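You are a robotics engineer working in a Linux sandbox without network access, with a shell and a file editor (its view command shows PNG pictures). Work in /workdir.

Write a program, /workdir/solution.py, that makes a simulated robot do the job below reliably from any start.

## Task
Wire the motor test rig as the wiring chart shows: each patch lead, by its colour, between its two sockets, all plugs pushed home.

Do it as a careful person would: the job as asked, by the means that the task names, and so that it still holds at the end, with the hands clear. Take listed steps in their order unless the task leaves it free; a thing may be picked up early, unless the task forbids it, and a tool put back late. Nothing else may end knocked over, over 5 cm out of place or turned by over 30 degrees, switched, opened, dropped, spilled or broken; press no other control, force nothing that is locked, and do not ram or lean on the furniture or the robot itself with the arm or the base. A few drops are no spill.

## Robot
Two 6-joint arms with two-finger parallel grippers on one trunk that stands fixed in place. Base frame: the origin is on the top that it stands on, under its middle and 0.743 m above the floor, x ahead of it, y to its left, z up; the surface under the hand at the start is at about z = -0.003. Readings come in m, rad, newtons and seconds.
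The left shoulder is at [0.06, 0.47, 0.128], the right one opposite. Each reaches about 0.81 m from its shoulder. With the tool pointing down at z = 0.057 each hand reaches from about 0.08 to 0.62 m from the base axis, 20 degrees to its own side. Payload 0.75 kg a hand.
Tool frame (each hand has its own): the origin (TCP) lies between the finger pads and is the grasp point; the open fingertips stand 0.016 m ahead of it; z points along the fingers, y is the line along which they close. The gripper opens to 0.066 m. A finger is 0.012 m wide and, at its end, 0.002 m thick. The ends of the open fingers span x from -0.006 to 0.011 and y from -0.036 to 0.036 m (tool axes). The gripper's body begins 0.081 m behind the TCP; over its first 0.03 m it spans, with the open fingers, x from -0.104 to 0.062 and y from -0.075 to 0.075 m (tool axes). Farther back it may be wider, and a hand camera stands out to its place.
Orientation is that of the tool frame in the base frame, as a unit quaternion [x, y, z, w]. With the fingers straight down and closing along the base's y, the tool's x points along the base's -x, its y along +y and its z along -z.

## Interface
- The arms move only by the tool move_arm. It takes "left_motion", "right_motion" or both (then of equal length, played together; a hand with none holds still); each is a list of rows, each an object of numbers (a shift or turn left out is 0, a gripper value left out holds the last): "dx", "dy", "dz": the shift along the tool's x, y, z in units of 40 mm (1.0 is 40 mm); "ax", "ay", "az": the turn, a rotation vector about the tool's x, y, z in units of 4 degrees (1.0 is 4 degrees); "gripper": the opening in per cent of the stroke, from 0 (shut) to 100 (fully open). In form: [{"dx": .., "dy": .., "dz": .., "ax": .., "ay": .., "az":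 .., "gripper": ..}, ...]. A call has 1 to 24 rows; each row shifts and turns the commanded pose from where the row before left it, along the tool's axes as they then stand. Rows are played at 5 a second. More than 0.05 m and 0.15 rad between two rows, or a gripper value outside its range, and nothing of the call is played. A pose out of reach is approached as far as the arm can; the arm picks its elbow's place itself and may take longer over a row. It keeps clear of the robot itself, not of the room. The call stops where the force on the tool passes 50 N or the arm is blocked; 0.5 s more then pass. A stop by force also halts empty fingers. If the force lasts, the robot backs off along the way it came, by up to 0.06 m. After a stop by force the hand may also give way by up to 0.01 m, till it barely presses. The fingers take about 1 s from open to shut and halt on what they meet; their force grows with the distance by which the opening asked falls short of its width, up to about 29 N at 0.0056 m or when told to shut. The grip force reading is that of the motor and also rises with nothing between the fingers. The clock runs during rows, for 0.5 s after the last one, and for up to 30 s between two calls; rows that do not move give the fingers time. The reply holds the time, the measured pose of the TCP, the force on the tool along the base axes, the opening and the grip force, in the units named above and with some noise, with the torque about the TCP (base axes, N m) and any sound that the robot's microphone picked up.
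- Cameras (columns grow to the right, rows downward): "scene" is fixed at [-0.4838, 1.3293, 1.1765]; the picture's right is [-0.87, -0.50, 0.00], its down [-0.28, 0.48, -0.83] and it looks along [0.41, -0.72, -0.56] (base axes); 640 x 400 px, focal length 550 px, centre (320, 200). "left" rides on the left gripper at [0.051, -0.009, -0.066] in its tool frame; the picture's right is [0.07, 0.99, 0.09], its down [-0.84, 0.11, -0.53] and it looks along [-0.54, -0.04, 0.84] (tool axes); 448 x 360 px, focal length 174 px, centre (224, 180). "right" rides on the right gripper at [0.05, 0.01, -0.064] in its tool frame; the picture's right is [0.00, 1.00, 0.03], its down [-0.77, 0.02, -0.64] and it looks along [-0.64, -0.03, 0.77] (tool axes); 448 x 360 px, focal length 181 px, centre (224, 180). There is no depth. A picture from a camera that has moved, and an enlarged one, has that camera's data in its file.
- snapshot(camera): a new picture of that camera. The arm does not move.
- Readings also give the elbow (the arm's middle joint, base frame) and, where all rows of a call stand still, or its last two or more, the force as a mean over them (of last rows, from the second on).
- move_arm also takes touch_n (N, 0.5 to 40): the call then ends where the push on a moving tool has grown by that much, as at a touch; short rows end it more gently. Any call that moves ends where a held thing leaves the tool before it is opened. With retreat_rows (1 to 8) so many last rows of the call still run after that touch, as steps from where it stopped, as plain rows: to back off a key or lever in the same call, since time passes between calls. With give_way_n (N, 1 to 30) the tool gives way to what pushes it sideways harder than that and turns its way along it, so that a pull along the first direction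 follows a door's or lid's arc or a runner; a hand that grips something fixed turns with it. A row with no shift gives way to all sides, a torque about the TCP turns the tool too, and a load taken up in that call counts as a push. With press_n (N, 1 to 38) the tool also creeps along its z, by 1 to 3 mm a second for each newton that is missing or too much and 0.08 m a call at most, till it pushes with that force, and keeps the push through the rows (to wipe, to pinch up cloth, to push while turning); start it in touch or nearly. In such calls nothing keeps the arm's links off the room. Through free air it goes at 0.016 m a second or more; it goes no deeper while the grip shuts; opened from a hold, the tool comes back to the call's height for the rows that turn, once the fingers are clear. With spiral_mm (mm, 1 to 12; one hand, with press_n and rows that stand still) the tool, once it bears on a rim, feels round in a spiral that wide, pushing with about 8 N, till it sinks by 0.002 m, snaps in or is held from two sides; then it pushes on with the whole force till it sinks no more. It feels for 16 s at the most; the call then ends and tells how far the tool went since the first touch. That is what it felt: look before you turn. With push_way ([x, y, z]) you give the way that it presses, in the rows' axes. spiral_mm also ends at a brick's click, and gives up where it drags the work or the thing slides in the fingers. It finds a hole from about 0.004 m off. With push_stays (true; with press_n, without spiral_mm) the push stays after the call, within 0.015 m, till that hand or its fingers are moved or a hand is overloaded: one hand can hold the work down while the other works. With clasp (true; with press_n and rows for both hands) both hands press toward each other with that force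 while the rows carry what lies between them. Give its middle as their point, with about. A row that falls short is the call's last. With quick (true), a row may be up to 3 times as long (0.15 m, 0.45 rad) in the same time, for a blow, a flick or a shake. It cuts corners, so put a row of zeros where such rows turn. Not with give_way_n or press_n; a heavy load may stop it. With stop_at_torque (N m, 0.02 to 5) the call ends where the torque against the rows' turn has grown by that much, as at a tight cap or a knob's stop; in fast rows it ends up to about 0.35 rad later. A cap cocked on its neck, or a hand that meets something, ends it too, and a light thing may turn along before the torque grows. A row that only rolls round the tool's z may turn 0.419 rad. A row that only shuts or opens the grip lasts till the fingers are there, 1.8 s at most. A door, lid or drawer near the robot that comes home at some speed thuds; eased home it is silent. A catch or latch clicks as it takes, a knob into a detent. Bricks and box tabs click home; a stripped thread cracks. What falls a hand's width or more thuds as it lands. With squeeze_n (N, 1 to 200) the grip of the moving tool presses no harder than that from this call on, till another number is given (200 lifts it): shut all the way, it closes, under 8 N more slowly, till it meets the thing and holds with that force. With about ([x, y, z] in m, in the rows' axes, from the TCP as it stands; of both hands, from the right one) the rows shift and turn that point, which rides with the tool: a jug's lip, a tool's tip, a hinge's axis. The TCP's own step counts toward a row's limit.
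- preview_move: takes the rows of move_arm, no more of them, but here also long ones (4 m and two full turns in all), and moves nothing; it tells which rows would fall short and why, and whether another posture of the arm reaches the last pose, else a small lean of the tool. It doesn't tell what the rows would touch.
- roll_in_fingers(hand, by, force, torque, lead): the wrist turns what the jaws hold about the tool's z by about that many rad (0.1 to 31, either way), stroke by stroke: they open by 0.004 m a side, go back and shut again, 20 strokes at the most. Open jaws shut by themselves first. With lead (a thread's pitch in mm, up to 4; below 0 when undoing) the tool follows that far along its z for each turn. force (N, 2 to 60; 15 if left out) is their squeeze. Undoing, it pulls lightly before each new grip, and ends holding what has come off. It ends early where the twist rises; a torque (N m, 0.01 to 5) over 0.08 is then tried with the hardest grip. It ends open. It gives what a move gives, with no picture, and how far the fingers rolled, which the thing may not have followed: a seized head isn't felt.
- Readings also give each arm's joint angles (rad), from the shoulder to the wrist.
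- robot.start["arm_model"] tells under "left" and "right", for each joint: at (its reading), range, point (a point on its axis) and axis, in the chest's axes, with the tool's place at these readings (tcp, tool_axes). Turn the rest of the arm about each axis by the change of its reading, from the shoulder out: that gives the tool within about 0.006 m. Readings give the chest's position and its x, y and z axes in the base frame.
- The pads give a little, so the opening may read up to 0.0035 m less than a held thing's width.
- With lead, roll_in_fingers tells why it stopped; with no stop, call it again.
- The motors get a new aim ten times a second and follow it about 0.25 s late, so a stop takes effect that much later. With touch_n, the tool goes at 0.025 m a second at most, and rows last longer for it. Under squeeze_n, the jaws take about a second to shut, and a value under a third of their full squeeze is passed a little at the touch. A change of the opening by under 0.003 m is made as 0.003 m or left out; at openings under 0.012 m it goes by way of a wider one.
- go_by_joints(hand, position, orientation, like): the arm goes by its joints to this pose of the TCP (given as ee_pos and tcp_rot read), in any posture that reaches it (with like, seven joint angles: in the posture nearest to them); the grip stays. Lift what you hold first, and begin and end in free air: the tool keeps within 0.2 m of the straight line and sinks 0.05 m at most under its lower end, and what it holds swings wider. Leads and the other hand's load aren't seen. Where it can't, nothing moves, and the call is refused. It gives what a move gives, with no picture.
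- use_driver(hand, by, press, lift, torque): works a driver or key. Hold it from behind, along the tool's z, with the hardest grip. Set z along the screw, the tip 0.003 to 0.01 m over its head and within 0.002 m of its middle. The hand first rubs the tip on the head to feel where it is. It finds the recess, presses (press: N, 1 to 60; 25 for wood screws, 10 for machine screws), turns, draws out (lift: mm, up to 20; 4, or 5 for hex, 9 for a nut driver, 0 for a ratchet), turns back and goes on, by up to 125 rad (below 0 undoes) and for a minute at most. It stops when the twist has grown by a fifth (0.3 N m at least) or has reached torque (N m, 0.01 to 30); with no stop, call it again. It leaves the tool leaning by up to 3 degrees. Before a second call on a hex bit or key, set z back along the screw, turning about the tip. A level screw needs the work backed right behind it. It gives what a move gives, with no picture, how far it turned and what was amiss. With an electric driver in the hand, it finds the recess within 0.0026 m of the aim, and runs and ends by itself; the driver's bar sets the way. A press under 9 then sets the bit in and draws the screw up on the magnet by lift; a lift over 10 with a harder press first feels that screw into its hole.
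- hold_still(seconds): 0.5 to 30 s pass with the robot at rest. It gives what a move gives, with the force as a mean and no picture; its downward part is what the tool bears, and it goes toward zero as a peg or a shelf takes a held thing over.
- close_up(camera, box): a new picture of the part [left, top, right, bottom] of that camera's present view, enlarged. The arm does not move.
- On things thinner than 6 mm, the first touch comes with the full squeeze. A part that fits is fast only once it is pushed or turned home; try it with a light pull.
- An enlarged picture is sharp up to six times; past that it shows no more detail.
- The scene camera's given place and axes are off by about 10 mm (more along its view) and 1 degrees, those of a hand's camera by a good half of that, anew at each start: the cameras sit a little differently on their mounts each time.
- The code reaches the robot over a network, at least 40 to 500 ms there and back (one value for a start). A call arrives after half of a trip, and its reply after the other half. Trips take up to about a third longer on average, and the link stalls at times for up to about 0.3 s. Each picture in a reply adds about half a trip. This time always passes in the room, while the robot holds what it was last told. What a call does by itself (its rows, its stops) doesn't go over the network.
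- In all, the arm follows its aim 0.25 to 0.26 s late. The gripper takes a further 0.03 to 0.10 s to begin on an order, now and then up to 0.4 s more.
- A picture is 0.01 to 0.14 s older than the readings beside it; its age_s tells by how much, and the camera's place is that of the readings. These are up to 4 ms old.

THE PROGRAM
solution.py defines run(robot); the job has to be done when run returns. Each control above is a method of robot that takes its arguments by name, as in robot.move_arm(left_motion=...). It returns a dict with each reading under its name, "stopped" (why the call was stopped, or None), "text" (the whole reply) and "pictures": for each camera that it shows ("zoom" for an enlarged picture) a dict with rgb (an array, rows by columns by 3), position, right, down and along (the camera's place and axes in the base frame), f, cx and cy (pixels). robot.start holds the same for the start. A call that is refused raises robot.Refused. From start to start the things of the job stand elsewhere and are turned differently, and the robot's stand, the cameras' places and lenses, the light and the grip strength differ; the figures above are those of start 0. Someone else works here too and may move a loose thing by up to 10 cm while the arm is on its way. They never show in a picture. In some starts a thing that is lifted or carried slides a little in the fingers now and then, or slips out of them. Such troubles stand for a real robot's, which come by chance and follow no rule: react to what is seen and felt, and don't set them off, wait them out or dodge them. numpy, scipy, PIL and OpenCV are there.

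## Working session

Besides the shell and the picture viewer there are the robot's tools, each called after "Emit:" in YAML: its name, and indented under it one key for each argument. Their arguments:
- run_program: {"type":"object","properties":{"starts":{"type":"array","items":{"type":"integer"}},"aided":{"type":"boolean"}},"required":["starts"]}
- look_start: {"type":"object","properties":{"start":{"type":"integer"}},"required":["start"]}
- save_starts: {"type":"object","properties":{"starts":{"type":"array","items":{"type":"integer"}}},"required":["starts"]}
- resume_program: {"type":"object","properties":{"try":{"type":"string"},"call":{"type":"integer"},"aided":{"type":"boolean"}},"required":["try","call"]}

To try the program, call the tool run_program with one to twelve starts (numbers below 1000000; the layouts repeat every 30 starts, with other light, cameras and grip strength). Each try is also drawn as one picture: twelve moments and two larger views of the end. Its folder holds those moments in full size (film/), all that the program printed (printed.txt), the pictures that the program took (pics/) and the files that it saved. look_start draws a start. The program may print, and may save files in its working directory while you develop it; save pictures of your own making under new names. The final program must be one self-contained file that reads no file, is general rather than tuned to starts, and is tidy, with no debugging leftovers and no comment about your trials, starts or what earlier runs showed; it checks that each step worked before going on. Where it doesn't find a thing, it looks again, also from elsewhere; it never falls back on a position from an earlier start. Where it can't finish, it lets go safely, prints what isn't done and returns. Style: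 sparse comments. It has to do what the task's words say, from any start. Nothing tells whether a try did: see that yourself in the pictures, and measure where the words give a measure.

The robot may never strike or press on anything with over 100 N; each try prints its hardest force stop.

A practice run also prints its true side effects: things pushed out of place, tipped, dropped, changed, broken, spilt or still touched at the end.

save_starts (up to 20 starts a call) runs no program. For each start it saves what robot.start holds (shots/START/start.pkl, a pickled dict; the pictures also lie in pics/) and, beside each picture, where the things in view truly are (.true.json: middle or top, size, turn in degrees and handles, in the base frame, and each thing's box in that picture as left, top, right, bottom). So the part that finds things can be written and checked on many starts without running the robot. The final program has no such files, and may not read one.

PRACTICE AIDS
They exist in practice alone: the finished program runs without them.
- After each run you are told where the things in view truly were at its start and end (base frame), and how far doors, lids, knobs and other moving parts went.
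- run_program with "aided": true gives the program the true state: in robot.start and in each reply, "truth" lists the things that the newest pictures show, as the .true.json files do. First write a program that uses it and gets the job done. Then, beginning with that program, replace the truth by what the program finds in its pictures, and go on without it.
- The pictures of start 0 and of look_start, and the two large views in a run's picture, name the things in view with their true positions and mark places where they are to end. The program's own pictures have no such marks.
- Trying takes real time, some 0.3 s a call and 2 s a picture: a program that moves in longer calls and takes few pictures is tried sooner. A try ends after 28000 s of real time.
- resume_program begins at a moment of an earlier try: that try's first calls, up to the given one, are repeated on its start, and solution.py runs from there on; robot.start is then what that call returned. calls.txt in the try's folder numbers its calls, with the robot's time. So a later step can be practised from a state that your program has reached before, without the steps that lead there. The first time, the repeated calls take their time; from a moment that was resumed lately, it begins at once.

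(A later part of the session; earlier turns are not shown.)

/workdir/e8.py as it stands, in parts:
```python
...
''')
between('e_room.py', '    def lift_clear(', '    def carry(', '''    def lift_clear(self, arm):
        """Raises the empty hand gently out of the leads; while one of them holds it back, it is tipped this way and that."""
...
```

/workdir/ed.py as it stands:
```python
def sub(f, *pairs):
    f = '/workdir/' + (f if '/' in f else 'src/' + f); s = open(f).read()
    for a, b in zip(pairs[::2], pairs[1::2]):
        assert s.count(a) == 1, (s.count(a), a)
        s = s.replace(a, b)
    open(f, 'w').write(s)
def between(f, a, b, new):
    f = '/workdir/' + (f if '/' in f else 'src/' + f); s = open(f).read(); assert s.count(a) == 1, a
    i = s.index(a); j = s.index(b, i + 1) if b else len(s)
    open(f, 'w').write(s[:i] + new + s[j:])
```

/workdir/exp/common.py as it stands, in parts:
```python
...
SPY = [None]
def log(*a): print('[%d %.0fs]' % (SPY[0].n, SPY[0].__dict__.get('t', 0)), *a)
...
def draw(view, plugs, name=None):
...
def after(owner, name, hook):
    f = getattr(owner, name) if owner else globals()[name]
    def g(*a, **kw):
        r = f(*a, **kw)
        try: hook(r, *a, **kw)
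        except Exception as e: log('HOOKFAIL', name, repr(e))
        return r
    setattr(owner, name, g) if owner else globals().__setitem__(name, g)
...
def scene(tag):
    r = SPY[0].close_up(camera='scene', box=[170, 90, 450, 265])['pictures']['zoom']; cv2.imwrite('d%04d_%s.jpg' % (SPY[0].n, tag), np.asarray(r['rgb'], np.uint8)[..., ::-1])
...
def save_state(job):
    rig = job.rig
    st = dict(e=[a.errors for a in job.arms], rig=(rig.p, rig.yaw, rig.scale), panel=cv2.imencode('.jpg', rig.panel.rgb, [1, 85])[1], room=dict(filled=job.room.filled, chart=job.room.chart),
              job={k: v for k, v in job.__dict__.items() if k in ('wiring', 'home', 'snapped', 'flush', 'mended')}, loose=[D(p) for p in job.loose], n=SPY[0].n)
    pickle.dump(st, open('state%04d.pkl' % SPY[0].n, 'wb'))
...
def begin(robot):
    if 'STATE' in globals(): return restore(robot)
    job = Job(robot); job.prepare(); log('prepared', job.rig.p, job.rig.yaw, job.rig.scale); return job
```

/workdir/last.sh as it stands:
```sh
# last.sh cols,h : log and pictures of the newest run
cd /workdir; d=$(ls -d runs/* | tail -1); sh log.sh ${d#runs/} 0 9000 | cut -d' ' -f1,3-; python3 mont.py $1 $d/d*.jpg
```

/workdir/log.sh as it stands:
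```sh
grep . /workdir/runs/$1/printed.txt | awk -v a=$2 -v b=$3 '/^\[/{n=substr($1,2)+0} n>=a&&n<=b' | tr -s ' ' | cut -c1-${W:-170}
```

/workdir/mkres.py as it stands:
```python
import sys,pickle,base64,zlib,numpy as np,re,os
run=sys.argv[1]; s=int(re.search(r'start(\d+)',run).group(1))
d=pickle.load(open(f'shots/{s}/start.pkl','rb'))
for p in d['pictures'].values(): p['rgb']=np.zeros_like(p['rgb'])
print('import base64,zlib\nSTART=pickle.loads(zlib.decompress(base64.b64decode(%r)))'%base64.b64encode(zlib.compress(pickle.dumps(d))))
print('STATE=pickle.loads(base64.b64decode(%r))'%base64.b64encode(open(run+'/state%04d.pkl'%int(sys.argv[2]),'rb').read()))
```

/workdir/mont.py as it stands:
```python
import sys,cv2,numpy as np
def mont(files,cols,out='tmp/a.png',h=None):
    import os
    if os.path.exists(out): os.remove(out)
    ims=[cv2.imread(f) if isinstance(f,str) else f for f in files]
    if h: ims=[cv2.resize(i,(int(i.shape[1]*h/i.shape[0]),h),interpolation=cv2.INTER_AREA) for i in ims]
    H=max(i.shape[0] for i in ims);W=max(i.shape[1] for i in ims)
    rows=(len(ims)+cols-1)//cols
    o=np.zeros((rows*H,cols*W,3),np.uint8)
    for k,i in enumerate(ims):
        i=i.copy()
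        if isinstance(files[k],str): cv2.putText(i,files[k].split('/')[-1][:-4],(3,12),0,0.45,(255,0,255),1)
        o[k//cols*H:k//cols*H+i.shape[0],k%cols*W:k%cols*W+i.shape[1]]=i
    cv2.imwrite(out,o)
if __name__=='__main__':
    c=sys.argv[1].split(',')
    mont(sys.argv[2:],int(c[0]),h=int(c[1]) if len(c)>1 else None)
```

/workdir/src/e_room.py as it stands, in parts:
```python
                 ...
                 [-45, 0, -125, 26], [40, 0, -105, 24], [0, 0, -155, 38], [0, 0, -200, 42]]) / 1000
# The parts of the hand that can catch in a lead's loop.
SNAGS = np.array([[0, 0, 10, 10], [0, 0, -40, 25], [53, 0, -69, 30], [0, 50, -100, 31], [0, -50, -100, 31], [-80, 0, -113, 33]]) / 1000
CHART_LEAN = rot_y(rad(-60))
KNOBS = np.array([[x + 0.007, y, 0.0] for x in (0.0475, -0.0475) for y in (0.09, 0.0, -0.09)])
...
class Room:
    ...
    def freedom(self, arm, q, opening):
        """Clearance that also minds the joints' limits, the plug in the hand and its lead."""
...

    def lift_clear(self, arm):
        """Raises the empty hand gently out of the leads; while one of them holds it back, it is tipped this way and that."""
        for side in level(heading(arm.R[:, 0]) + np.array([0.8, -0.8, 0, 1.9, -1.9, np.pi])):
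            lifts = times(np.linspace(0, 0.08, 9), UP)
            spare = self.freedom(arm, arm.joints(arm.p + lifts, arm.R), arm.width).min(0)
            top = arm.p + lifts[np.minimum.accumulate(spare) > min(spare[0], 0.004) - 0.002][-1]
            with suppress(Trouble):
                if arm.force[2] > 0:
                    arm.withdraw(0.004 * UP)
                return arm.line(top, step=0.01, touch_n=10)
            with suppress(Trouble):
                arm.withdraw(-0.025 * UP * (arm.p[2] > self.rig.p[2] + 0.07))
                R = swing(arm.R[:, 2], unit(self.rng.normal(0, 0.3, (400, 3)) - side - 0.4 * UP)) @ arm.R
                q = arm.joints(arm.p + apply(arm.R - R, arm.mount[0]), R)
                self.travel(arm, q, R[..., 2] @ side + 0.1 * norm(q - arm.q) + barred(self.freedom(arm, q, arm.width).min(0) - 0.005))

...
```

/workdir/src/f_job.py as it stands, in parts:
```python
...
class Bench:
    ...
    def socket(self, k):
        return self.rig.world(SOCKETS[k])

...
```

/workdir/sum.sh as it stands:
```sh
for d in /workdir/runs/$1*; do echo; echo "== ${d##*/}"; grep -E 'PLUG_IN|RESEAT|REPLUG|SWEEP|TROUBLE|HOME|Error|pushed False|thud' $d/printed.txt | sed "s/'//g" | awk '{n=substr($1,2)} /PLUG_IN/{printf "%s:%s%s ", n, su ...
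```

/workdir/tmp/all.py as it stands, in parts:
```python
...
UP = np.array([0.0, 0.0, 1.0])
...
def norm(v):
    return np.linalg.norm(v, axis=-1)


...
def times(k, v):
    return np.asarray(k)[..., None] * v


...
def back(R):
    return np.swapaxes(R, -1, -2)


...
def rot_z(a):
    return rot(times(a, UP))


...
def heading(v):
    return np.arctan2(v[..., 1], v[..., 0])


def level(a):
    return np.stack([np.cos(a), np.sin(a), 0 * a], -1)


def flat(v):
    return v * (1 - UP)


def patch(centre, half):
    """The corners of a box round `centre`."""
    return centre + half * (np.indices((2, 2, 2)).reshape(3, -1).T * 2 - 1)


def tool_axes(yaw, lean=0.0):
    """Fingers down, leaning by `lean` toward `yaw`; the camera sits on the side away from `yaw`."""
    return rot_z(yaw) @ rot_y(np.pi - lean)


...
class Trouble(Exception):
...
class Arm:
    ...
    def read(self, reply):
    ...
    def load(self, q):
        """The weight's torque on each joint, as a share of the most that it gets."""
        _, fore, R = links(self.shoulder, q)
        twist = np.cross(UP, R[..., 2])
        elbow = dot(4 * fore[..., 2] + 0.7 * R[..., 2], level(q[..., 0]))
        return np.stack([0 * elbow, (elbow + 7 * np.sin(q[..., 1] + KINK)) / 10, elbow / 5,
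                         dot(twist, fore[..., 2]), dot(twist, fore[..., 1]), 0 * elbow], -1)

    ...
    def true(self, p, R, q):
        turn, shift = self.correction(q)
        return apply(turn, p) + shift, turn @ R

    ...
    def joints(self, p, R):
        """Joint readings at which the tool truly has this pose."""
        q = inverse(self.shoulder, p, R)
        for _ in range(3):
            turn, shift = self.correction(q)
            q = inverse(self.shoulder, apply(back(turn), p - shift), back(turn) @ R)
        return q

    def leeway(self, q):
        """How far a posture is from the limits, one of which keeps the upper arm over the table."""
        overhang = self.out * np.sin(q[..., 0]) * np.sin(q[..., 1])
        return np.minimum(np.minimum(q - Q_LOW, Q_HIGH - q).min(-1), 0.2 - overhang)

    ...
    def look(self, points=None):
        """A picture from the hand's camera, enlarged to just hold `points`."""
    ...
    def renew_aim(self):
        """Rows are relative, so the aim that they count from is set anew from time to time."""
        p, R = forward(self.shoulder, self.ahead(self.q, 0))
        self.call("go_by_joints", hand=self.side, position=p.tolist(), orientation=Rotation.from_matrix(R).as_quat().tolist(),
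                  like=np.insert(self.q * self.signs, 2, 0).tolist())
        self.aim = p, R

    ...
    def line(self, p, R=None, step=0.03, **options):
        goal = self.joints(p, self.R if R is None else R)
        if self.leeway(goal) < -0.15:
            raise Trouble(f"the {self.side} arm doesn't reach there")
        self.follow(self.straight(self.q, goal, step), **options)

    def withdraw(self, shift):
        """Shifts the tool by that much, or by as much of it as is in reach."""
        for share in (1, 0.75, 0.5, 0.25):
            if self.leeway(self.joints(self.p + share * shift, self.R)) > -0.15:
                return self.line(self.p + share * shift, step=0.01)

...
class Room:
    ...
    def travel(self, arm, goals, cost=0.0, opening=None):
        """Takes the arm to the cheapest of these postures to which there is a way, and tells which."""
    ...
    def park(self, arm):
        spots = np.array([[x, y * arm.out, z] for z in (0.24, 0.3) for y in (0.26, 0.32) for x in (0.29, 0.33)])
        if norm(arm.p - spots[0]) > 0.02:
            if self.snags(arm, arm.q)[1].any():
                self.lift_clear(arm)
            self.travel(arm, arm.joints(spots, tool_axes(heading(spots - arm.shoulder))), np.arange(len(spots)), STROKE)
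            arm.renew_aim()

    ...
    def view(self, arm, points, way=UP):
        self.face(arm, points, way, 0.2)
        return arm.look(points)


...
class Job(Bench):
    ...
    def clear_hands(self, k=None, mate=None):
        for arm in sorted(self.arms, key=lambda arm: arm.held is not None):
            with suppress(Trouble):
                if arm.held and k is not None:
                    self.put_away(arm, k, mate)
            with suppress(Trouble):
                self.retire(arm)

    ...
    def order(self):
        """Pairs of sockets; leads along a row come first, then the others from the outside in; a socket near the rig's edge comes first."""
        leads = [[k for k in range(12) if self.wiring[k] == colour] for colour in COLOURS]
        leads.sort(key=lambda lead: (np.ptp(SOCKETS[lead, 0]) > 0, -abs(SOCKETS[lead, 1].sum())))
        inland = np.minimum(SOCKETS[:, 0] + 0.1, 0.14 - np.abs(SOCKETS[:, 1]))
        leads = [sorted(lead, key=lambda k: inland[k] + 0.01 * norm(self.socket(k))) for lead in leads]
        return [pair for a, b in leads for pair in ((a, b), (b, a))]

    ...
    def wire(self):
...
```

```bash
cd /workdir && sed -n 40,80p exp/common.py; sed -n 175,205p src/c_arm.py; cat exp/f2.py build.sh; grep -h "^\[200 " runs/050_start32/printed.txt | head -3 | cut -c1-400; sed -n 198,202p runs/050_start32/calls.txt | cut -c1-300
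```

```text
    setattr(owner, name, g) if owner else globals().__setitem__(name, g)
def before(owner, name, hook):
    f = getattr(owner, name)
    def g(*a, **kw):
        try: hook(*a, **kw)
        except Exception as e: log('HOOKFAIL', name, repr(e))
        return f(*a, **kw)
    setattr(owner, name, g)
def scene(tag):
    r = SPY[0].close_up(camera='scene', box=[170, 90, 450, 265])['pictures']['zoom']; cv2.imwrite('d%04d_%s.jpg' % (SPY[0].n, tag), np.asarray(r['rgb'], np.uint8)[..., ::-1])
def dump(views, tag, **more):
    pickle.dump(dict(views=[{k: getattr(v, k) for k in ('R', 'p', 'f', 'c', 'size', 'hands')} | dict(jpg=cv2.imencode('.jpg', v.rgb, [1, 96])[1]) for v in views], **more), open('v%04d_%s.pkl' % (SPY[0].n, tag), 'wb'))
def save_state(job):
    rig = job.rig
    st = dict(e=[a.errors for a in job.arms], rig=(rig.p, rig.yaw, rig.scale), panel=cv2.imencode('.jpg', rig.panel.rgb, [1, 85])[1], room=dict(filled=job.room.filled, chart=job.room.chart),
              job={k: v for k, v in job.__dict__.items() if k in ('wiring', 'home', 'snapped', 'flush', 'mended')}, loose=[D(p) for p in job.loose], n=SPY[0].n)
    pickle.dump(st, open('state%04d.pkl' % SPY[0].n, 'wb'))
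def restore(robot):
    robot.start = START; robot.n = STATE['n']; job = Job(robot); r = robot.hold_still(seconds=0.5); rig = job.rig
    for a, e in zip(job.arms, STATE['e']): a.errors = e; a.read(r); a.renew_aim()
    rig.p, rig.yaw, rig.scale = STATE['rig']; job.room.__dict__.update(STATE['room']); job.__dict__.update(STATE['job']); job.loose = [Plug(*[d[k] for k in ('colour', 'face', 'way', 'scale', 'score')]) for d in STATE['loose']]
    rig.panel = Panel.__new__(Panel); rig.panel.sheet = Sheet(np.zeros(3), np.eye(3), (0.115, 0.155), 0.0005); rig.panel.rgb = cv2.imdecode(STATE['panel'], 1); rig.panel.spots = print_spots()
    return job
def begin(robot):
    if 'STATE' in globals(): return restore(robot)
    job = Job(robot); job.prepare(); log('prepared', job.rig.p, job.rig.yaw, job.rig.scale); return job
        if self.leeway(goal) < -0.15:
            raise Trouble(f"the {self.side} arm doesn't reach there")
        self.follow(self.straight(self.q, goal, step), **options)

    def withdraw(self, shift):
        """Shifts the tool by that much, or by as much of it as is in reach."""
        for share in (1, 0.75, 0.5, 0.25):
            if self.leeway(self.joints(self.p + share * shift, self.R)) > -0.15:
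                return self.line(self.p + share * shift, step=0.01)

    def levers(self, point):
        """How `point` of the tool moves with each joint."""
        p, R = self.pose(self.q + np.eye(7, 6) * 1e-5)
        X = p + R @ point
        return (X[:6] - X[6]).T / 1e-5

    def settle(self, p, R, point=(0, 0, 0.012), within=0.001, height=None, tries=14):
        """Brings `point` of the tool to where the pose puts it; the wrist, which sticks least, does the last of it."""
        goal, extra = self.joints(p, R), np.zeros(6)
        height = height or within
        for attempt in range(tries + 1):
            miss = p + R @ point - self.p - self.R @ point
            if norm(flat(miss)) < within and abs(miss[2]) < height and norm(rotvec(R.T @ self.R)) < 0.035:
                return True
            if attempt == tries:
                return False
            now, levers = inverse(self.shoulder, *self.raw), self.levers(point)
            need = goal - now
            moving = np.abs(need) > (0.006, 0.012, 0.018, 0, 0, 0)
            moving[1] |= abs(miss[2]) > 0.8 * height
            step = need * moving
def main(robot):
    job = begin(robot); log(job.order()); job.wire(); job.clear_hands(); log('HOME', len(job.home), job.home); save_state(job); scene('end')
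    draw(job.room.view(job.right, patch(job.rig.p, (0.12, 0.17, 0))), [], 'final'); job.clear_hands()
# build.sh exp [run call]
cd /workdir; cat src/*.py exp/common.py exp/hooks.py exp/$1.py > solution.py; [ -n "$2" ] && python3 mkres.py runs/$2 $3 >> solution.py; python3 -c "exec(open('/workdir/solution.py').read())"
[200 346s]    ! stopped in row 9 (right hand): the force on the tool changed by as much as was asked; the commanded pose now lies on the row's line, as far along as the tool got []
[200 350s] TROUBLE the right arm was stopped: stopped in row 9 (right hand): the force on the tool changed by as much as was asked; the commanded pos ['lift_clear', 'line', 'follow', 'play']
198 346.0 s close_up
199 346.1 s close_up
200 350.3 s move_arm
201 350.4 s close_up
202 351.8 s move_arm
```

```bash
cd /workdir && cat > exp/g3.py <<'EOF'
def main(robot):
    job = Job(robot); Trouble.__init__ = lambda self, *a: None; rng = np.random.default_rng(1)
    for arm in job.arms:
        arm.renew_aim(); job.room.park(arm)
    for arm in job.arms:
        for i in range(22):
            p = rng.uniform((0.25, -0.06, 0.16), (0.42, 0.1, 0.17)) * (1, arm.out, 1); R = rot_z(rng.uniform(-1.5, 1.5)) @ tool_axes(heading(p - arm.shoulder), 0.3)
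            q = arm.joints(p, R)
            if min(arm.leeway(q), arm.leeway(arm.joints(p + 0.1 * UP, R))) < 0: continue
            job.room.travel(arm, q); arm.withdraw(0.02 * UP); out = [arm.force.round()]
            for j in range(3):
                try: arm.line(p + 0.1 * UP, step=0.01, touch_n=10); out += ['ok', arm.force.round()]; break
                except Trouble: out += ['STOP', round(1000 * (arm.p[2] - p[2])), arm.force.round()]
            log(arm.side[0], *out)
        job.room.park(arm)
EOF
sh build.sh g3
```

```text
(no output)
```

Emit:
run_program:
  starts: [32,33]
  aided: true

```text
start 32: the program ran to its end; ended at 257 s after 126 calls; force stops 0; side effects: none; picture: runs/051_start32/film.png
truly, at the start (base frame, m): red patch lead middle [0.434, -0.348, 0.001]; red banana plug middle [0.371, -0.27, 0.005], turned 24.0 degrees; red banana plug middle [0.421, -0.244, 0.005], turned 22.0 degrees; yellow patch lead middle [0.28, 0.274, 0.001]; yellow banana plug middle [0.259, 0.234, 0.005], turned 21.0 degrees; yellow banana plug middle [0.244, 0.154, 0.005], turned -30.0 degrees; green patch lead middle [0.54, -0.258, 0.003]; green banana plug middle [0.452, -0.192, 0.005], turned 56.0 degrees; green banana plug middle [0.471, -0.221, 0.005], turned 74.0 degrees; white patch lead middle [0.49, 0.295, 0.001]; white banana plug middle [0.435, 0.243, 0.005], turned -25.0 degrees; white banana plug middle [0.496, 0.166, 0.005], turned 1.0 degrees; blue patch lead middle [0.354, 0.296, 0.001]; blue banana plug middle [0.388, 0.186, 0.005], turned 36.0 degrees; blue banana plug middle [0.387, 0.228, 0.005], turned 4.0 degrees; black patch lead middle [0.298, -0.303, 0.001]
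truly, at the end (base frame, m): red patch lead middle [0.434, -0.348, 0.001]; red banana plug middle [0.371, -0.27, 0.005], turned 24.0 degrees; red banana plug middle [0.421, -0.244, 0.005], turned 22.0 degrees; yellow patch lead middle [0.28, 0.274, 0.001]; yellow banana plug middle [0.259, 0.234, 0.005], turned 21.0 degrees; yellow banana plug middle [0.244, 0.154, 0.005], turned -30.0 degrees; green patch lead middle [0.54, -0.258, 0.003]; green banana plug middle [0.452, -0.192, 0.005], turned 56.0 degrees; green banana plug middle [0.471, -0.221, 0.005], turned 74.0 degrees; white patch lead middle [0.49, 0.295, 0.001]; white banana plug middle [0.435, 0.243, 0.005], turned -25.0 degrees; white banana plug middle [0.496, 0.166, 0.005], turned 1.0 degrees; blue patch lead middle [0.354, 0.296, 0.001]; blue banana plug middle [0.388, 0.186, 0.005], turned 36.0 degrees; blue banana plug middle [0.387, 0.228, 0.005], turned 4.0 degrees; black patch lead middle [0.298, -0.303, 0.001]

start 33: the program ran to its end; ended at 268 s after 121 calls; force stops 0; side effects: none; picture: runs/051_start33/film.png
truly, at the start (base frame, m): red patch lead middle [0.33, -0.356, 0.001]; red banana plug middle [0.311, -0.253, 0.005], turned 5.0 degrees; red banana plug middle [0.347, -0.267, 0.005], turned 10.0 degrees; yellow patch lead middle [0.136, 0.084, 0.001]; yellow banana plug middle [0.158, -0.006, 0.005], turned 33.0 degrees; yellow banana plug middle [0.208, 0.005, 0.005], turned 42.0 degrees; green patch lead middle [0.404, -0.348, 0.001]; green banana plug middle [0.369, -0.235, 0.005], turned 5.0 degrees; green banana plug middle [0.435, -0.286, 0.005], turned 33.0 degrees; white patch lead middle [0.409, 0.289, 0.001]; white banana plug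 middle [0.349, 0.209, 0.005], turned -48.0 degrees; white banana plug middle [0.398, 0.194, 0.005], turned -21.0 degrees; blue patch lead middle [0.254, 0.294, 0.001]; blue banana plug middle [0.298, 0.195, 0.005], turned 37.0 degrees; blue banana plug middle [0.283, 0.244, 0.006], turned -34.0 degrees; black patch lead middle [0.091, -0.222, 0.001]
truly, at the end (base frame, m): red patch lead middle [0.33, -0.356, 0.001]; red banana plug middle [0.311, -0.253, 0.005], turned 5.0 degrees; red banana plug middle [0.347, -0.267, 0.005], turned 10.0 degrees; yellow patch lead middle [0.136, 0.084, 0.001]; yellow banana plug middle [0.158, -0.006, 0.005], turned 33.0 degrees; yellow banana plug middle [0.208, 0.005, 0.005], turned 42.0 degrees; green patch lead middle [0.404, -0.348, 0.001]; green banana plug middle [0.369, -0.235, 0.005], turned 5.0 degrees; green banana plug middle [0.435, -0.286, 0.005], turned 33.0 degrees; white patch lead middle [0.409, 0.289, 0.001]; white banana plug middle [0.349, 0.209, 0.005], turned -48.0 degrees; white banana plug middle [0.398, 0.194, 0.005], turned -21.0 degrees; blue patch lead middle [0.254, 0.294, 0.001]; blue banana plug middle [0.298, 0.195, 0.005], turned 37.0 degrees; blue banana plug middle [0.283, 0.244, 0.006], turned -34.0 degrees; black patch lead middle [0.091, -0.222, 0.001]
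```

```bash
cd /workdir && for d in $(ls -d runs/* | tail -2); do echo $d; grep . $d/printed.txt | grep -v ' ! ' | tr -s ' ' | sed 's/\.//g' | cut -c1-150; done
```

```text
runs/051_start32
[11 19s] l [-0 1 -6] STOP 58 [ 3 -7 4] STOP 87 [ 3 -7 5] STOP 89 [ 6 -11 5]
[16 31s] l [-0 1 -6] STOP 108 [ 1 -4 1] STOP 105 [-5 8 -7] STOP 108 [ 4 -6 4]
[19 37s] l [-0 1 -6] ok [-4 7 -6]
[24 47s] l [-0 1 -7] STOP 77 [ 2 -4 4] STOP 85 [ 4 -9 4] ok [-0 1 -7]
[28 54s] l [-1 2 -6] STOP 108 [ 4 -7 6] ok [ 6 -8 6]
[34 66s] l [-2 4 -6] STOP 73 [ 2 -3 4] STOP 74 [ 5 -5 4] STOP 77 [ 4 -6 5]
[40 79s] l [-0 1 -7] STOP 72 [ 4 -6 5] STOP 75 [ 0 -1 1] STOP 77 [ 3 -6 4]
[45 87s] l [ 1 0 -5] STOP 71 [ 4 -4 5] STOP 73 [-2 2 2] STOP 77 [ 1 -2 3]
[48 96s] l [-0 2 -6] ok [-5 10 -8]
[53 108s] l [-0 1 -6] STOP 99 [ 7 -9 6] STOP 103 [ 2 -2 3] STOP 105 [-5 7 -3]
[58 118s] l [-1 1 -7] STOP 92 [-2 3 -2] STOP 92 [ 3 -4 4] STOP 93 [ 2 -2 2]
[61 125s] l [-1 2 -5] ok [-2 2 -6]
[66 134s] l [-2 5 -5] STOP 96 [-2 2 0] STOP 98 [-2 3 1] STOP 98 [ 3 -3 2]
[73 148s] r [ 1 0 -5] STOP 82 [2 2 4] STOP 82 [4 6 4] STOP 86 [3 4 4]
[78 160s] r [ 1 1 -5] STOP 99 [1 3 5] STOP 102 [-1 -6 -2] STOP 104 [0 1 1]
[83 170s] r [-2 -4 -5] STOP 109 [3 6 7] STOP 106 [ -8 -12 -8] STOP 108 [-2 -5 -4]
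[86 177s] r [ 1 1 -4] ok [-3 -3 -6]
[90 185s] r [-1 -2 -5] STOP 109 [3 5 6] ok [ 8 15 6]
[95 194s] r [-0 1 -5] STOP 94 [2 3 5] STOP 97 [2 1 2] STOP 98 [-2 -2 -1]
[100 204s] r [-2 -4 -5] STOP 96 [2 3 4] STOP 95 [2 3 2] STOP 101 [2 7 6]
[105 214s] r [ 2 1 -5] STOP 93 [1 2 5] STOP 96 [-1 -1 1] STOP 98 [4 4 4]
[110 223s] r [ 0 0 -6] STOP 101 [1 2 4] STOP 102 [ 1 -1 -1] STOP 103 [-0 -0 0]
[115 232s] r [-4 -9 -5] STOP 109 [-1 0 1] STOP 110 [ -8 -13 -8] STOP 112 [ -7 -14 -9]
[118 239s] r [ 0 1 -5] ok [-3 -4 -6]
[121 247s] r [ 0 0 -6] ok [-1 0 -5]
[124 254s] r [-5 -7 -5] ok [-10 -14 -8]
runs/051_start33
[11 19s] l [ 1 -2 -4] STOP 45 [ 5 -8 4] STOP 66 [ 5 -10 5] STOP 86 [ 5 -7 6]
[16 31s] l [ 0 1 -5] STOP 86 [ 3 -6 4] STOP 89 [ 4 -6 5] STOP 89 [ 5 -10 5]
[19 38s] l [-1 -0 -6] ok [-3 6 -6]
[24 48s] l [-0 0 -7] STOP 111 [ 3 -6 5] STOP 111 [-3 6 -3] STOP 110 [-5 10 -7]
[27 56s] l [-1 1 -6] ok [ 0 0 -6]
[31 67s] l [-6 11 -6] ok [-10 15 -10]
[37 82s] l [-1 2 -6] STOP 95 [ 6 -10 6] STOP 98 [-2 2 0] STOP 101 [-5 9 -5]
[42 92s] l [-0 0 -6] STOP 94 [ 2 -4 5] STOP 94 [-6 6 -5] ok [ 2 -3 -3]
[45 101s] l [-0 1 -7] ok [ 0 0 -6]
[48 111s] l [-2 0 -7] ok [-2 5 -8]
[53 123s] l [-1 1 -6] STOP 112 [ 6 -4 7] STOP 109 [-10 11 -8] STOP 108 [-9 10 -8]
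[56 130s] l [-2 1 -6] ok [ 1 0 -6]
[61 141s] l [-5 8 -6] STOP 99 [ 6 -8 6] STOP 101 [0 2 0] STOP 104 [-1 -0 2]
[68 155s] r [ 1 0 -6] STOP 57 [2 6 4] STOP 58 [4 7 4] STOP 62 [2 6 4]
[73 167s] r [ 0 -0 -5] STOP 90 [3 5 5] STOP 92 [3 7 5] ok [ 0 4 -4]
[78 177s] r [-2 -2 -6] STOP 87 [2 6 5] STOP 88 [-0 -1 1] STOP 92 [3 6 5]
[81 184s] r [-0 0 -5] ok [ 1 0 -6]
[85 193s] r [-2 -4 -5] STOP 91 [6 8 5] ok [-3 -7 -6]
[89 201s] r [-1 1 -5] STOP 97 [5 6 6] ok [-3 -4 -6]
[94 210s] r [-1 0 -5] STOP 79 [ 3 10 6] STOP 83 [2 7 5] STOP 85 [2 7 5]
[99 222s] r [ 0 0 -6] STOP 85 [5 6 4] STOP 105 [2 3 4] ok [6 9 6]
[103 230s] r [ 1 -1 -5] STOP 104 [4 7 4] ok [2 4 5]
[107 238s] r [-4 -7 -6] STOP 110 [ 6 10 6] ok [ 9 17 10]
[112 248s] r [ 0 -0 -6] STOP 100 [5 6 5] STOP 105 [3 5 5] ok [3 4 5]
[115 256s] r [ 1 0 -6] ok [-1 1 -6]
[119 264s] r [ -7 -12 -6] STOP 102 [6 9 7] ok [ 7 10 2]
```

```bash
cd /workdir && cat > tmp/e.py <<'EOF'
from ed import *
between('e_room.py', '    def lift_clear(self, arm):', '            with suppress(Trouble):\n                arm.withdraw(-0.025', '''    def rise(self, arm):
        """Raises the empty hand bit by bit, and tells whether nothing held it back."""
        stops, R = arm.p + times(np.linspace(0, 0.08, 5), UP), arm.R
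        spare = self.freedom(arm, arm.joints(stops, R), arm.width).min(0)
        for stop in stops[np.minimum.accumulate(spare) > min(spare[0], 0.004) - 0.002][1:]:
            arm.line(stop, R, step=0.01)
            if arm.force[2] < -SNAG_PULL:
                return False
        return True

    def lift_clear(self, arm):
        """Takes the empty hand up out of the leads; while one of them holds it back, it is tipped this way and that."""
        for side in level(heading(arm.R[:, 0]) + np.array([0.8, -0.8, 0, 1.9, -1.9, np.pi])):
            with suppress(Trouble):
                if self.rise(arm):
                    return
''')
sub('e_room.py', "CHART_LEAN = ", "SNAG_PULL = 13\nCHART_LEAN = ", "# The parts of the hand that can catch in a lead's loop.", "# The parts of the hand that can catch in a lead's loop, and the downward force (N) that shows that one has.")
EOF
./py tmp/e.py 2>&1 | tail -3 || true; PYTHONPATH=/workdir python3 -c "print(open('/workdir/src/e_room.py').read().count('def rise'))"
cat >> exp/hooks.py <<'EOF'
after(Room, 'rise', lambda r, self, arm: log('  rose' if r else '  SNAG', arm.side, arm.force.round()) or r or scene('snag'))
EOF
sed -i 's/RESEAT|REPLUG|SWEEP|TROUBLE/RESEAT|REPLUG|SNAG|SWEEP|TROUBLE/' sum.sh
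sh build.sh g2 038_start32 185
```

```text
1
```

Emit:
resume_program:
  try: "038_start32"
  call: 245
  aided: true

```text
start 32: the program ran to its end; ended at 468 s after 17 calls; force stops 0; side effects: none; picture: runs/052_start32/film.png
truly, at the start (base frame, m): red patch lead middle [0.434, -0.348, 0.001]; red banana plug middle [0.371, -0.27, 0.005], turned 24.0 degrees; red banana plug middle [0.421, -0.244, 0.005], turned 22.0 degrees; yellow patch lead middle [0.28, 0.274, 0.001]; yellow banana plug middle [0.259, 0.234, 0.005], turned 21.0 degrees; yellow banana plug middle [0.244, 0.154, 0.005], turned -30.0 degrees; green patch lead middle [0.54, -0.258, 0.003]; green banana plug middle [0.452, -0.192, 0.005], turned 56.0 degrees; green banana plug middle [0.471, -0.221, 0.005], turned 74.0 degrees; white patch lead middle [0.49, 0.295, 0.001]; white banana plug middle [0.435, 0.243, 0.005], turned -25.0 degrees; white banana plug middle [0.496, 0.166, 0.005], turned 1.0 degrees; blue patch lead middle [0.354, 0.296, 0.001]; blue banana plug middle [0.388, 0.186, 0.005], turned 36.0 degrees; blue banana plug middle [0.387, 0.228, 0.005], turned 4.0 degrees; black patch lead middle [0.298, -0.303, 0.001]
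truly, at the end (base frame, m): red patch lead middle [0.434, -0.348, 0.001]; red banana plug middle [0.371, -0.27, 0.005], turned 24.0 degrees; red banana plug middle [0.421, -0.244, 0.005], turned 22.0 degrees; yellow patch lead middle [0.28, 0.274, 0.001]; yellow banana plug middle [0.259, 0.234, 0.005], turned 21.0 degrees; green patch lead middle [0.317, 0.091, 0.146]; green banana plug middle [0.378, 0.057, 0.059], turned -103.0 degrees; green banana plug middle [0.275, 0.101, 0.059], turned -98.0 degrees; white patch lead middle [0.49, 0.295, 0.001]; white banana plug middle [0.435, 0.243, 0.005], turned -25.0 degrees; white banana plug middle [0.496, 0.166, 0.005], turned 1.0 degrees; blue patch lead middle [0.354, 0.296, 0.001]; blue banana plug middle [0.388, 0.186, 0.005], turned 36.0 degrees; blue banana plug middle [0.387, 0.228, 0.005], turned 4.0 degrees; black patch lead middle [0.298, -0.303, 0.001]; black banana plug middle [0.22, -0.273, 0.005], turned 60.0 degrees
```

```bash
cd /workdir && sh last.sh 2,300
```

```text
[191 SNAG left [ -5. 5. -21.]
[194 pull in tool [ 0.707 -0.696 0.128]
[196 tipped [-0.2 -2.5 4.2] [0.385 0.082 0.188]
[200 rose left [-2. 1. -6.]
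[202 end [-1.8 0.6 -6.5] [0.385 0.082 0.266]
```

```bash
cd /workdir && W=150 sh log.sh 050_start37 440 545 | grep -vE 'held|dip|shut' | head -50; echo; W=150 sh log.sh 050_start34 165 200 | tail -14; echo;  W=150 sh log.sh 050_start45 505 525 | tail -6
```

```text
[443 745s] survey [0.291 0.049 0.045] []
[447 752s] survey [ 0.291 -0.241 -0.001] []
[451 759s] survey [ 0.141 0.189 -0.001] []
[453 764s] survey [ 0.291 0.189 -0.001] []
[457 771s] survey [ 0.441 -0.101 -0.001] []
[461 778s] survey [ 0.441 0.049 -0.001] []
[465 786s] survey [ 0.441 -0.241 -0.001] []
[470 796s] survey [ 0.141 0.299 -0.001] []
[473 804s] survey [ 0.291 0.299 -0.001] []
[475 806s] survey [ 0.441 0.189 -0.001] []
[477 809s] survey [ 0.441 0.299 -0.001] []
[477 809s] TROUBLE no loose green plug was found ['wire', 'connect', 'plug_in', 'find']
green lead: no loose green plug was found
[482 816s] rig [ 0.335 -0.04 0.045] -0.037
[482 816s] PLUG_IN 1 green
[484 820s] survey [ 0.305 -0.247 -0.001] []
[486 822s] survey [ 0.155 -0.247 -0.001] []
[490 829s] survey [ 0.455 0.183 -0.001] []
[492 833s] survey [ 0.305 0.183 -0.001] []
[494 837s] survey [ 0.155 0.183 -0.001] ['green [0.04 0.049 0.006] [-0.95 0.3 -0. ] 0.71']
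[494 837s] pick left green [0.04 0.049 0.006] [-0.95 0.3 -0. ] 0.71 tilt -33 beta 78 along -0.0040
[497 845s] fit pick green [0.04 0.05 0.007] [-0.95 0.32 0.01] 0.75 moved [0.6 1.3 0.7]
[501 851s] TROUBLE the left arm fell short ['pick', 'line', 'follow', 'play']
green lead: the left arm fell short
[509 864s] rig [ 0.335 -0.04 0.045] -0.037
[509 864s] PLUG_IN 1 green
[513 871s] survey [0.044 0.049 0.007] ['green [0.04 0.049 0.006] [-0.96 0.29 -0.02] 0.70']
[513 871s] pick left green [0.04 0.049 0.006] [-0.96 0.29 -0.02] 0.70 tilt -33 beta 77 along -0.0040
[516 876s] fit pick green [0.041 0.049 0.005] [-0.95 0.3 -0.03] 0.72 moved [ 0.4 0.4 -0.4]
[517 879s] TROUBLE the left arm fell short ['pick', 'line', 'follow', 'play']
green lead: the left arm fell short
[525 893s] rig [ 0.335 -0.04 0.045] -0.037
[525 893s] PLUG_IN 1 green
[529 900s] survey [0.044 0.048 0.006] ['green [0.04 0.049 0.006] [-0.95 0.3 0.03] 0.63']
[529 900s] pick left green [0.04 0.049 0.006] [-0.95 0.3 0.03] 0.63 tilt 30 beta -79 along -0.0040
[533 911s] fit pick green [0.041 0.049 0.005] [-0.95 0.32 0.01] 0.69 moved [ 0.4 -0.1 -1. ]
[534 914s] TROUBLE the left arm fell short ['pick', 'line', 'follow', 'play']
green lead: the left arm fell short
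[542 928s] rig [ 0.335 -0.04 0.045] -0.037
[542 928s] REPLUG fetch 6

[166 427s] survey [0.354 0.237 0.002] ['yellow [0.374 0.222 0.002] [ 0.92 0.37 -0.11] 0.68']
[166 427s] pick left yellow [0.374 0.222 0.002] [ 0.92 0.37 -0.11] 0.68 tilt 4 beta -99 along -0.0040
[169 433s] fit pick yellow [0.373 0.221 0.002] [ 0.9 0.35 -0.25] 0.74 moved [-0.8 -0.5 -1.6]
[176 444s] unsettled [ 1.7 -0.9 3.7]
[182 453s] unsettled [2.9 0.8 1.6]
[183 454s] shut left 0.0139 20.2
[185 456s] held meet left face [ 1.1 -1.2 19.7] beta -100.5 wy 0.177 score 0.27
[185 456s] TROUBLE the plug isn't seen in the left hand ['plug_in', 'hand_over', 'meet', 'measure']
[187 456s] held meet left face [ 2.5 -0.7 17.7] beta -98.5 wy 0.125 score 0.27
[187 456s] TROUBLE the plug isn't seen in the left hand ['plug_in', 'hand_over', 'meet', 'measure']
[189 456s] held meet left face [ 2.5 -0.9 17.6] beta -98.8 wy 0.121 score 0.28
[189 456s] TROUBLE the plug isn't seen in the left hand ['plug_in', 'hand_over', 'meet', 'measure']
yellow lead: the plug isn't seen in the left hand
[194 473s] TROUBLE the left arm fell short ['lay_down', 'let_go', 'grip', 'play']

[508 946s] held hand_over right face [ 8. -0.1 30.4] beta 19.0 wy 0.002 score 0.70
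[511 957s] over right outlet 1 exit 138 far 132 q5 1.7
[516 962s] held sight_plug right face [ 8.1 0.2 29.8] beta 19.0 wy 0.010 score 0.63
[520 966s] held sight_plug right face [ 8.8 0.1 30.5] beta 32.5 wy 0.050 score 0.64
[522 970s] TROUBLE the right arm fell short ['plug_in', 'enter', 'settle', 'play']
blue lead: the right arm fell short
```

```bash
cd /workdir && head -c 700 shots/32/pics/*left.true.json 2>/dev/null || ls shots/32 shots/32/pics; python3 - <<'EOF'
import json,glob
for f in glob.glob('/workdir/shots/32/**/*.true.json',recursive=True):
    d=json.load(open(f)); print(f,type(d),len(d))
EOF
```

```text
{"time_s": 0.0, "things": [{"name": "red patch lead", "centre": [0.434, -0.348, 0.001], "corners": [[0.383, -0.297, 0.005], [0.439, -0.404, 0.0], [0.467, -0.393, 0.0], [0.433, -0.271, 0.005]], "top_z": 0.005, "box": [0, 128, 34, 170]}, {"name": "red banana plug", "centre": [0.371, -0.27, 0.005], "size": [0.014, 0.014, 0.061], "yaw": 24.0, "tilt": 90, "foot_top_z": [-0.004, 0.014], "box": [5, 112, 34, 129]}, {"name": "red banana plug", "centre": [0.421, -0.244, 0.005], "size": [0.014, 0.014, 0.061], "yaw": 22.0, "tilt": 90, "foot_top_z": [-0.004, 0.014], "box": [34, 146, 62, 159]}, {"name": "yellow patch lead", "centre": [0.28, 0.274, 0.001], "corners": [[0.244, 0.312, 0.0], [0.259, 0.179, 0./workdir/shots/32/pics/000_scene.true.json <class 'dict'> 2
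/workdir/shots/32/pics/000_right.true.json <class 'dict'> 2
/workdir/shots/32/pics/000_left.true.json <class 'dict'> 2
```

```bash
cd /workdir && (HK=1 ./py fake.py "range(4,6)"; HK=1 RE=1 ./py fake.py "range(2,3)") 2>&1 | grep -E 'trial|HOOK|TROUB|Error' | cut -c1-160 | head -20
```

```text
trial 4 rig [ 0.324 -0.003  0.04 ] home 12 {'pick': 14} sim 1137 calls 547 cpu 23
trial 5 rig [ 0.364 -0.068  0.042] home 12 {'pick': 13} sim 1117 calls 533 cpu 20
trial 2 rig [ 0.295 -0.026  0.035] home 12 {'pick': 0} sim 1139 calls 568 cpu 44
```

```bash
cd /workdir && cat > exp/f2.py <<'EOF'
def audit(job):
    seen = {}
    for k in range(12):
        job.right.look(patch(job.socket(k) + 0.015 * UP, 0.02))
        T = SPY[0].last.get('truth') or []
        for t in (T.get('things', []) if isinstance(T, dict) else T):
            if 'plug' in t['name']:
                j = int(np.argmin([norm(flat(job.socket(i) - np.array(t['centre']))) for i in range(12)]))
                seen[j] = '%d:%s%s%.0f' % (j, t['name'][:3], '' if t['name'].startswith(job.wiring[j]) else 'WRONG', 1000 * t['centre'][2])
    log('HOMEZ', ' '.join(seen[j] for j in sorted(seen)))
def main(robot):
    job = begin(robot); log(job.order()); job.wire(); job.clear_hands(); log('HOME', len(job.home), job.home); save_state(job); scene('end')
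    draw(job.room.view(job.right, patch(job.rig.p, (0.12, 0.17, 0))), [], 'final')
    try: audit(job)
    finally: job.clear_hands()
EOF
sed -i 's|/SWEEP/{printf|/HOMEZ/{$1="";$2="";printf "\\n%s", $0; next} /SWEEP/{printf|' sum.sh; sh build.sh f2
```

```text
(no output)
```

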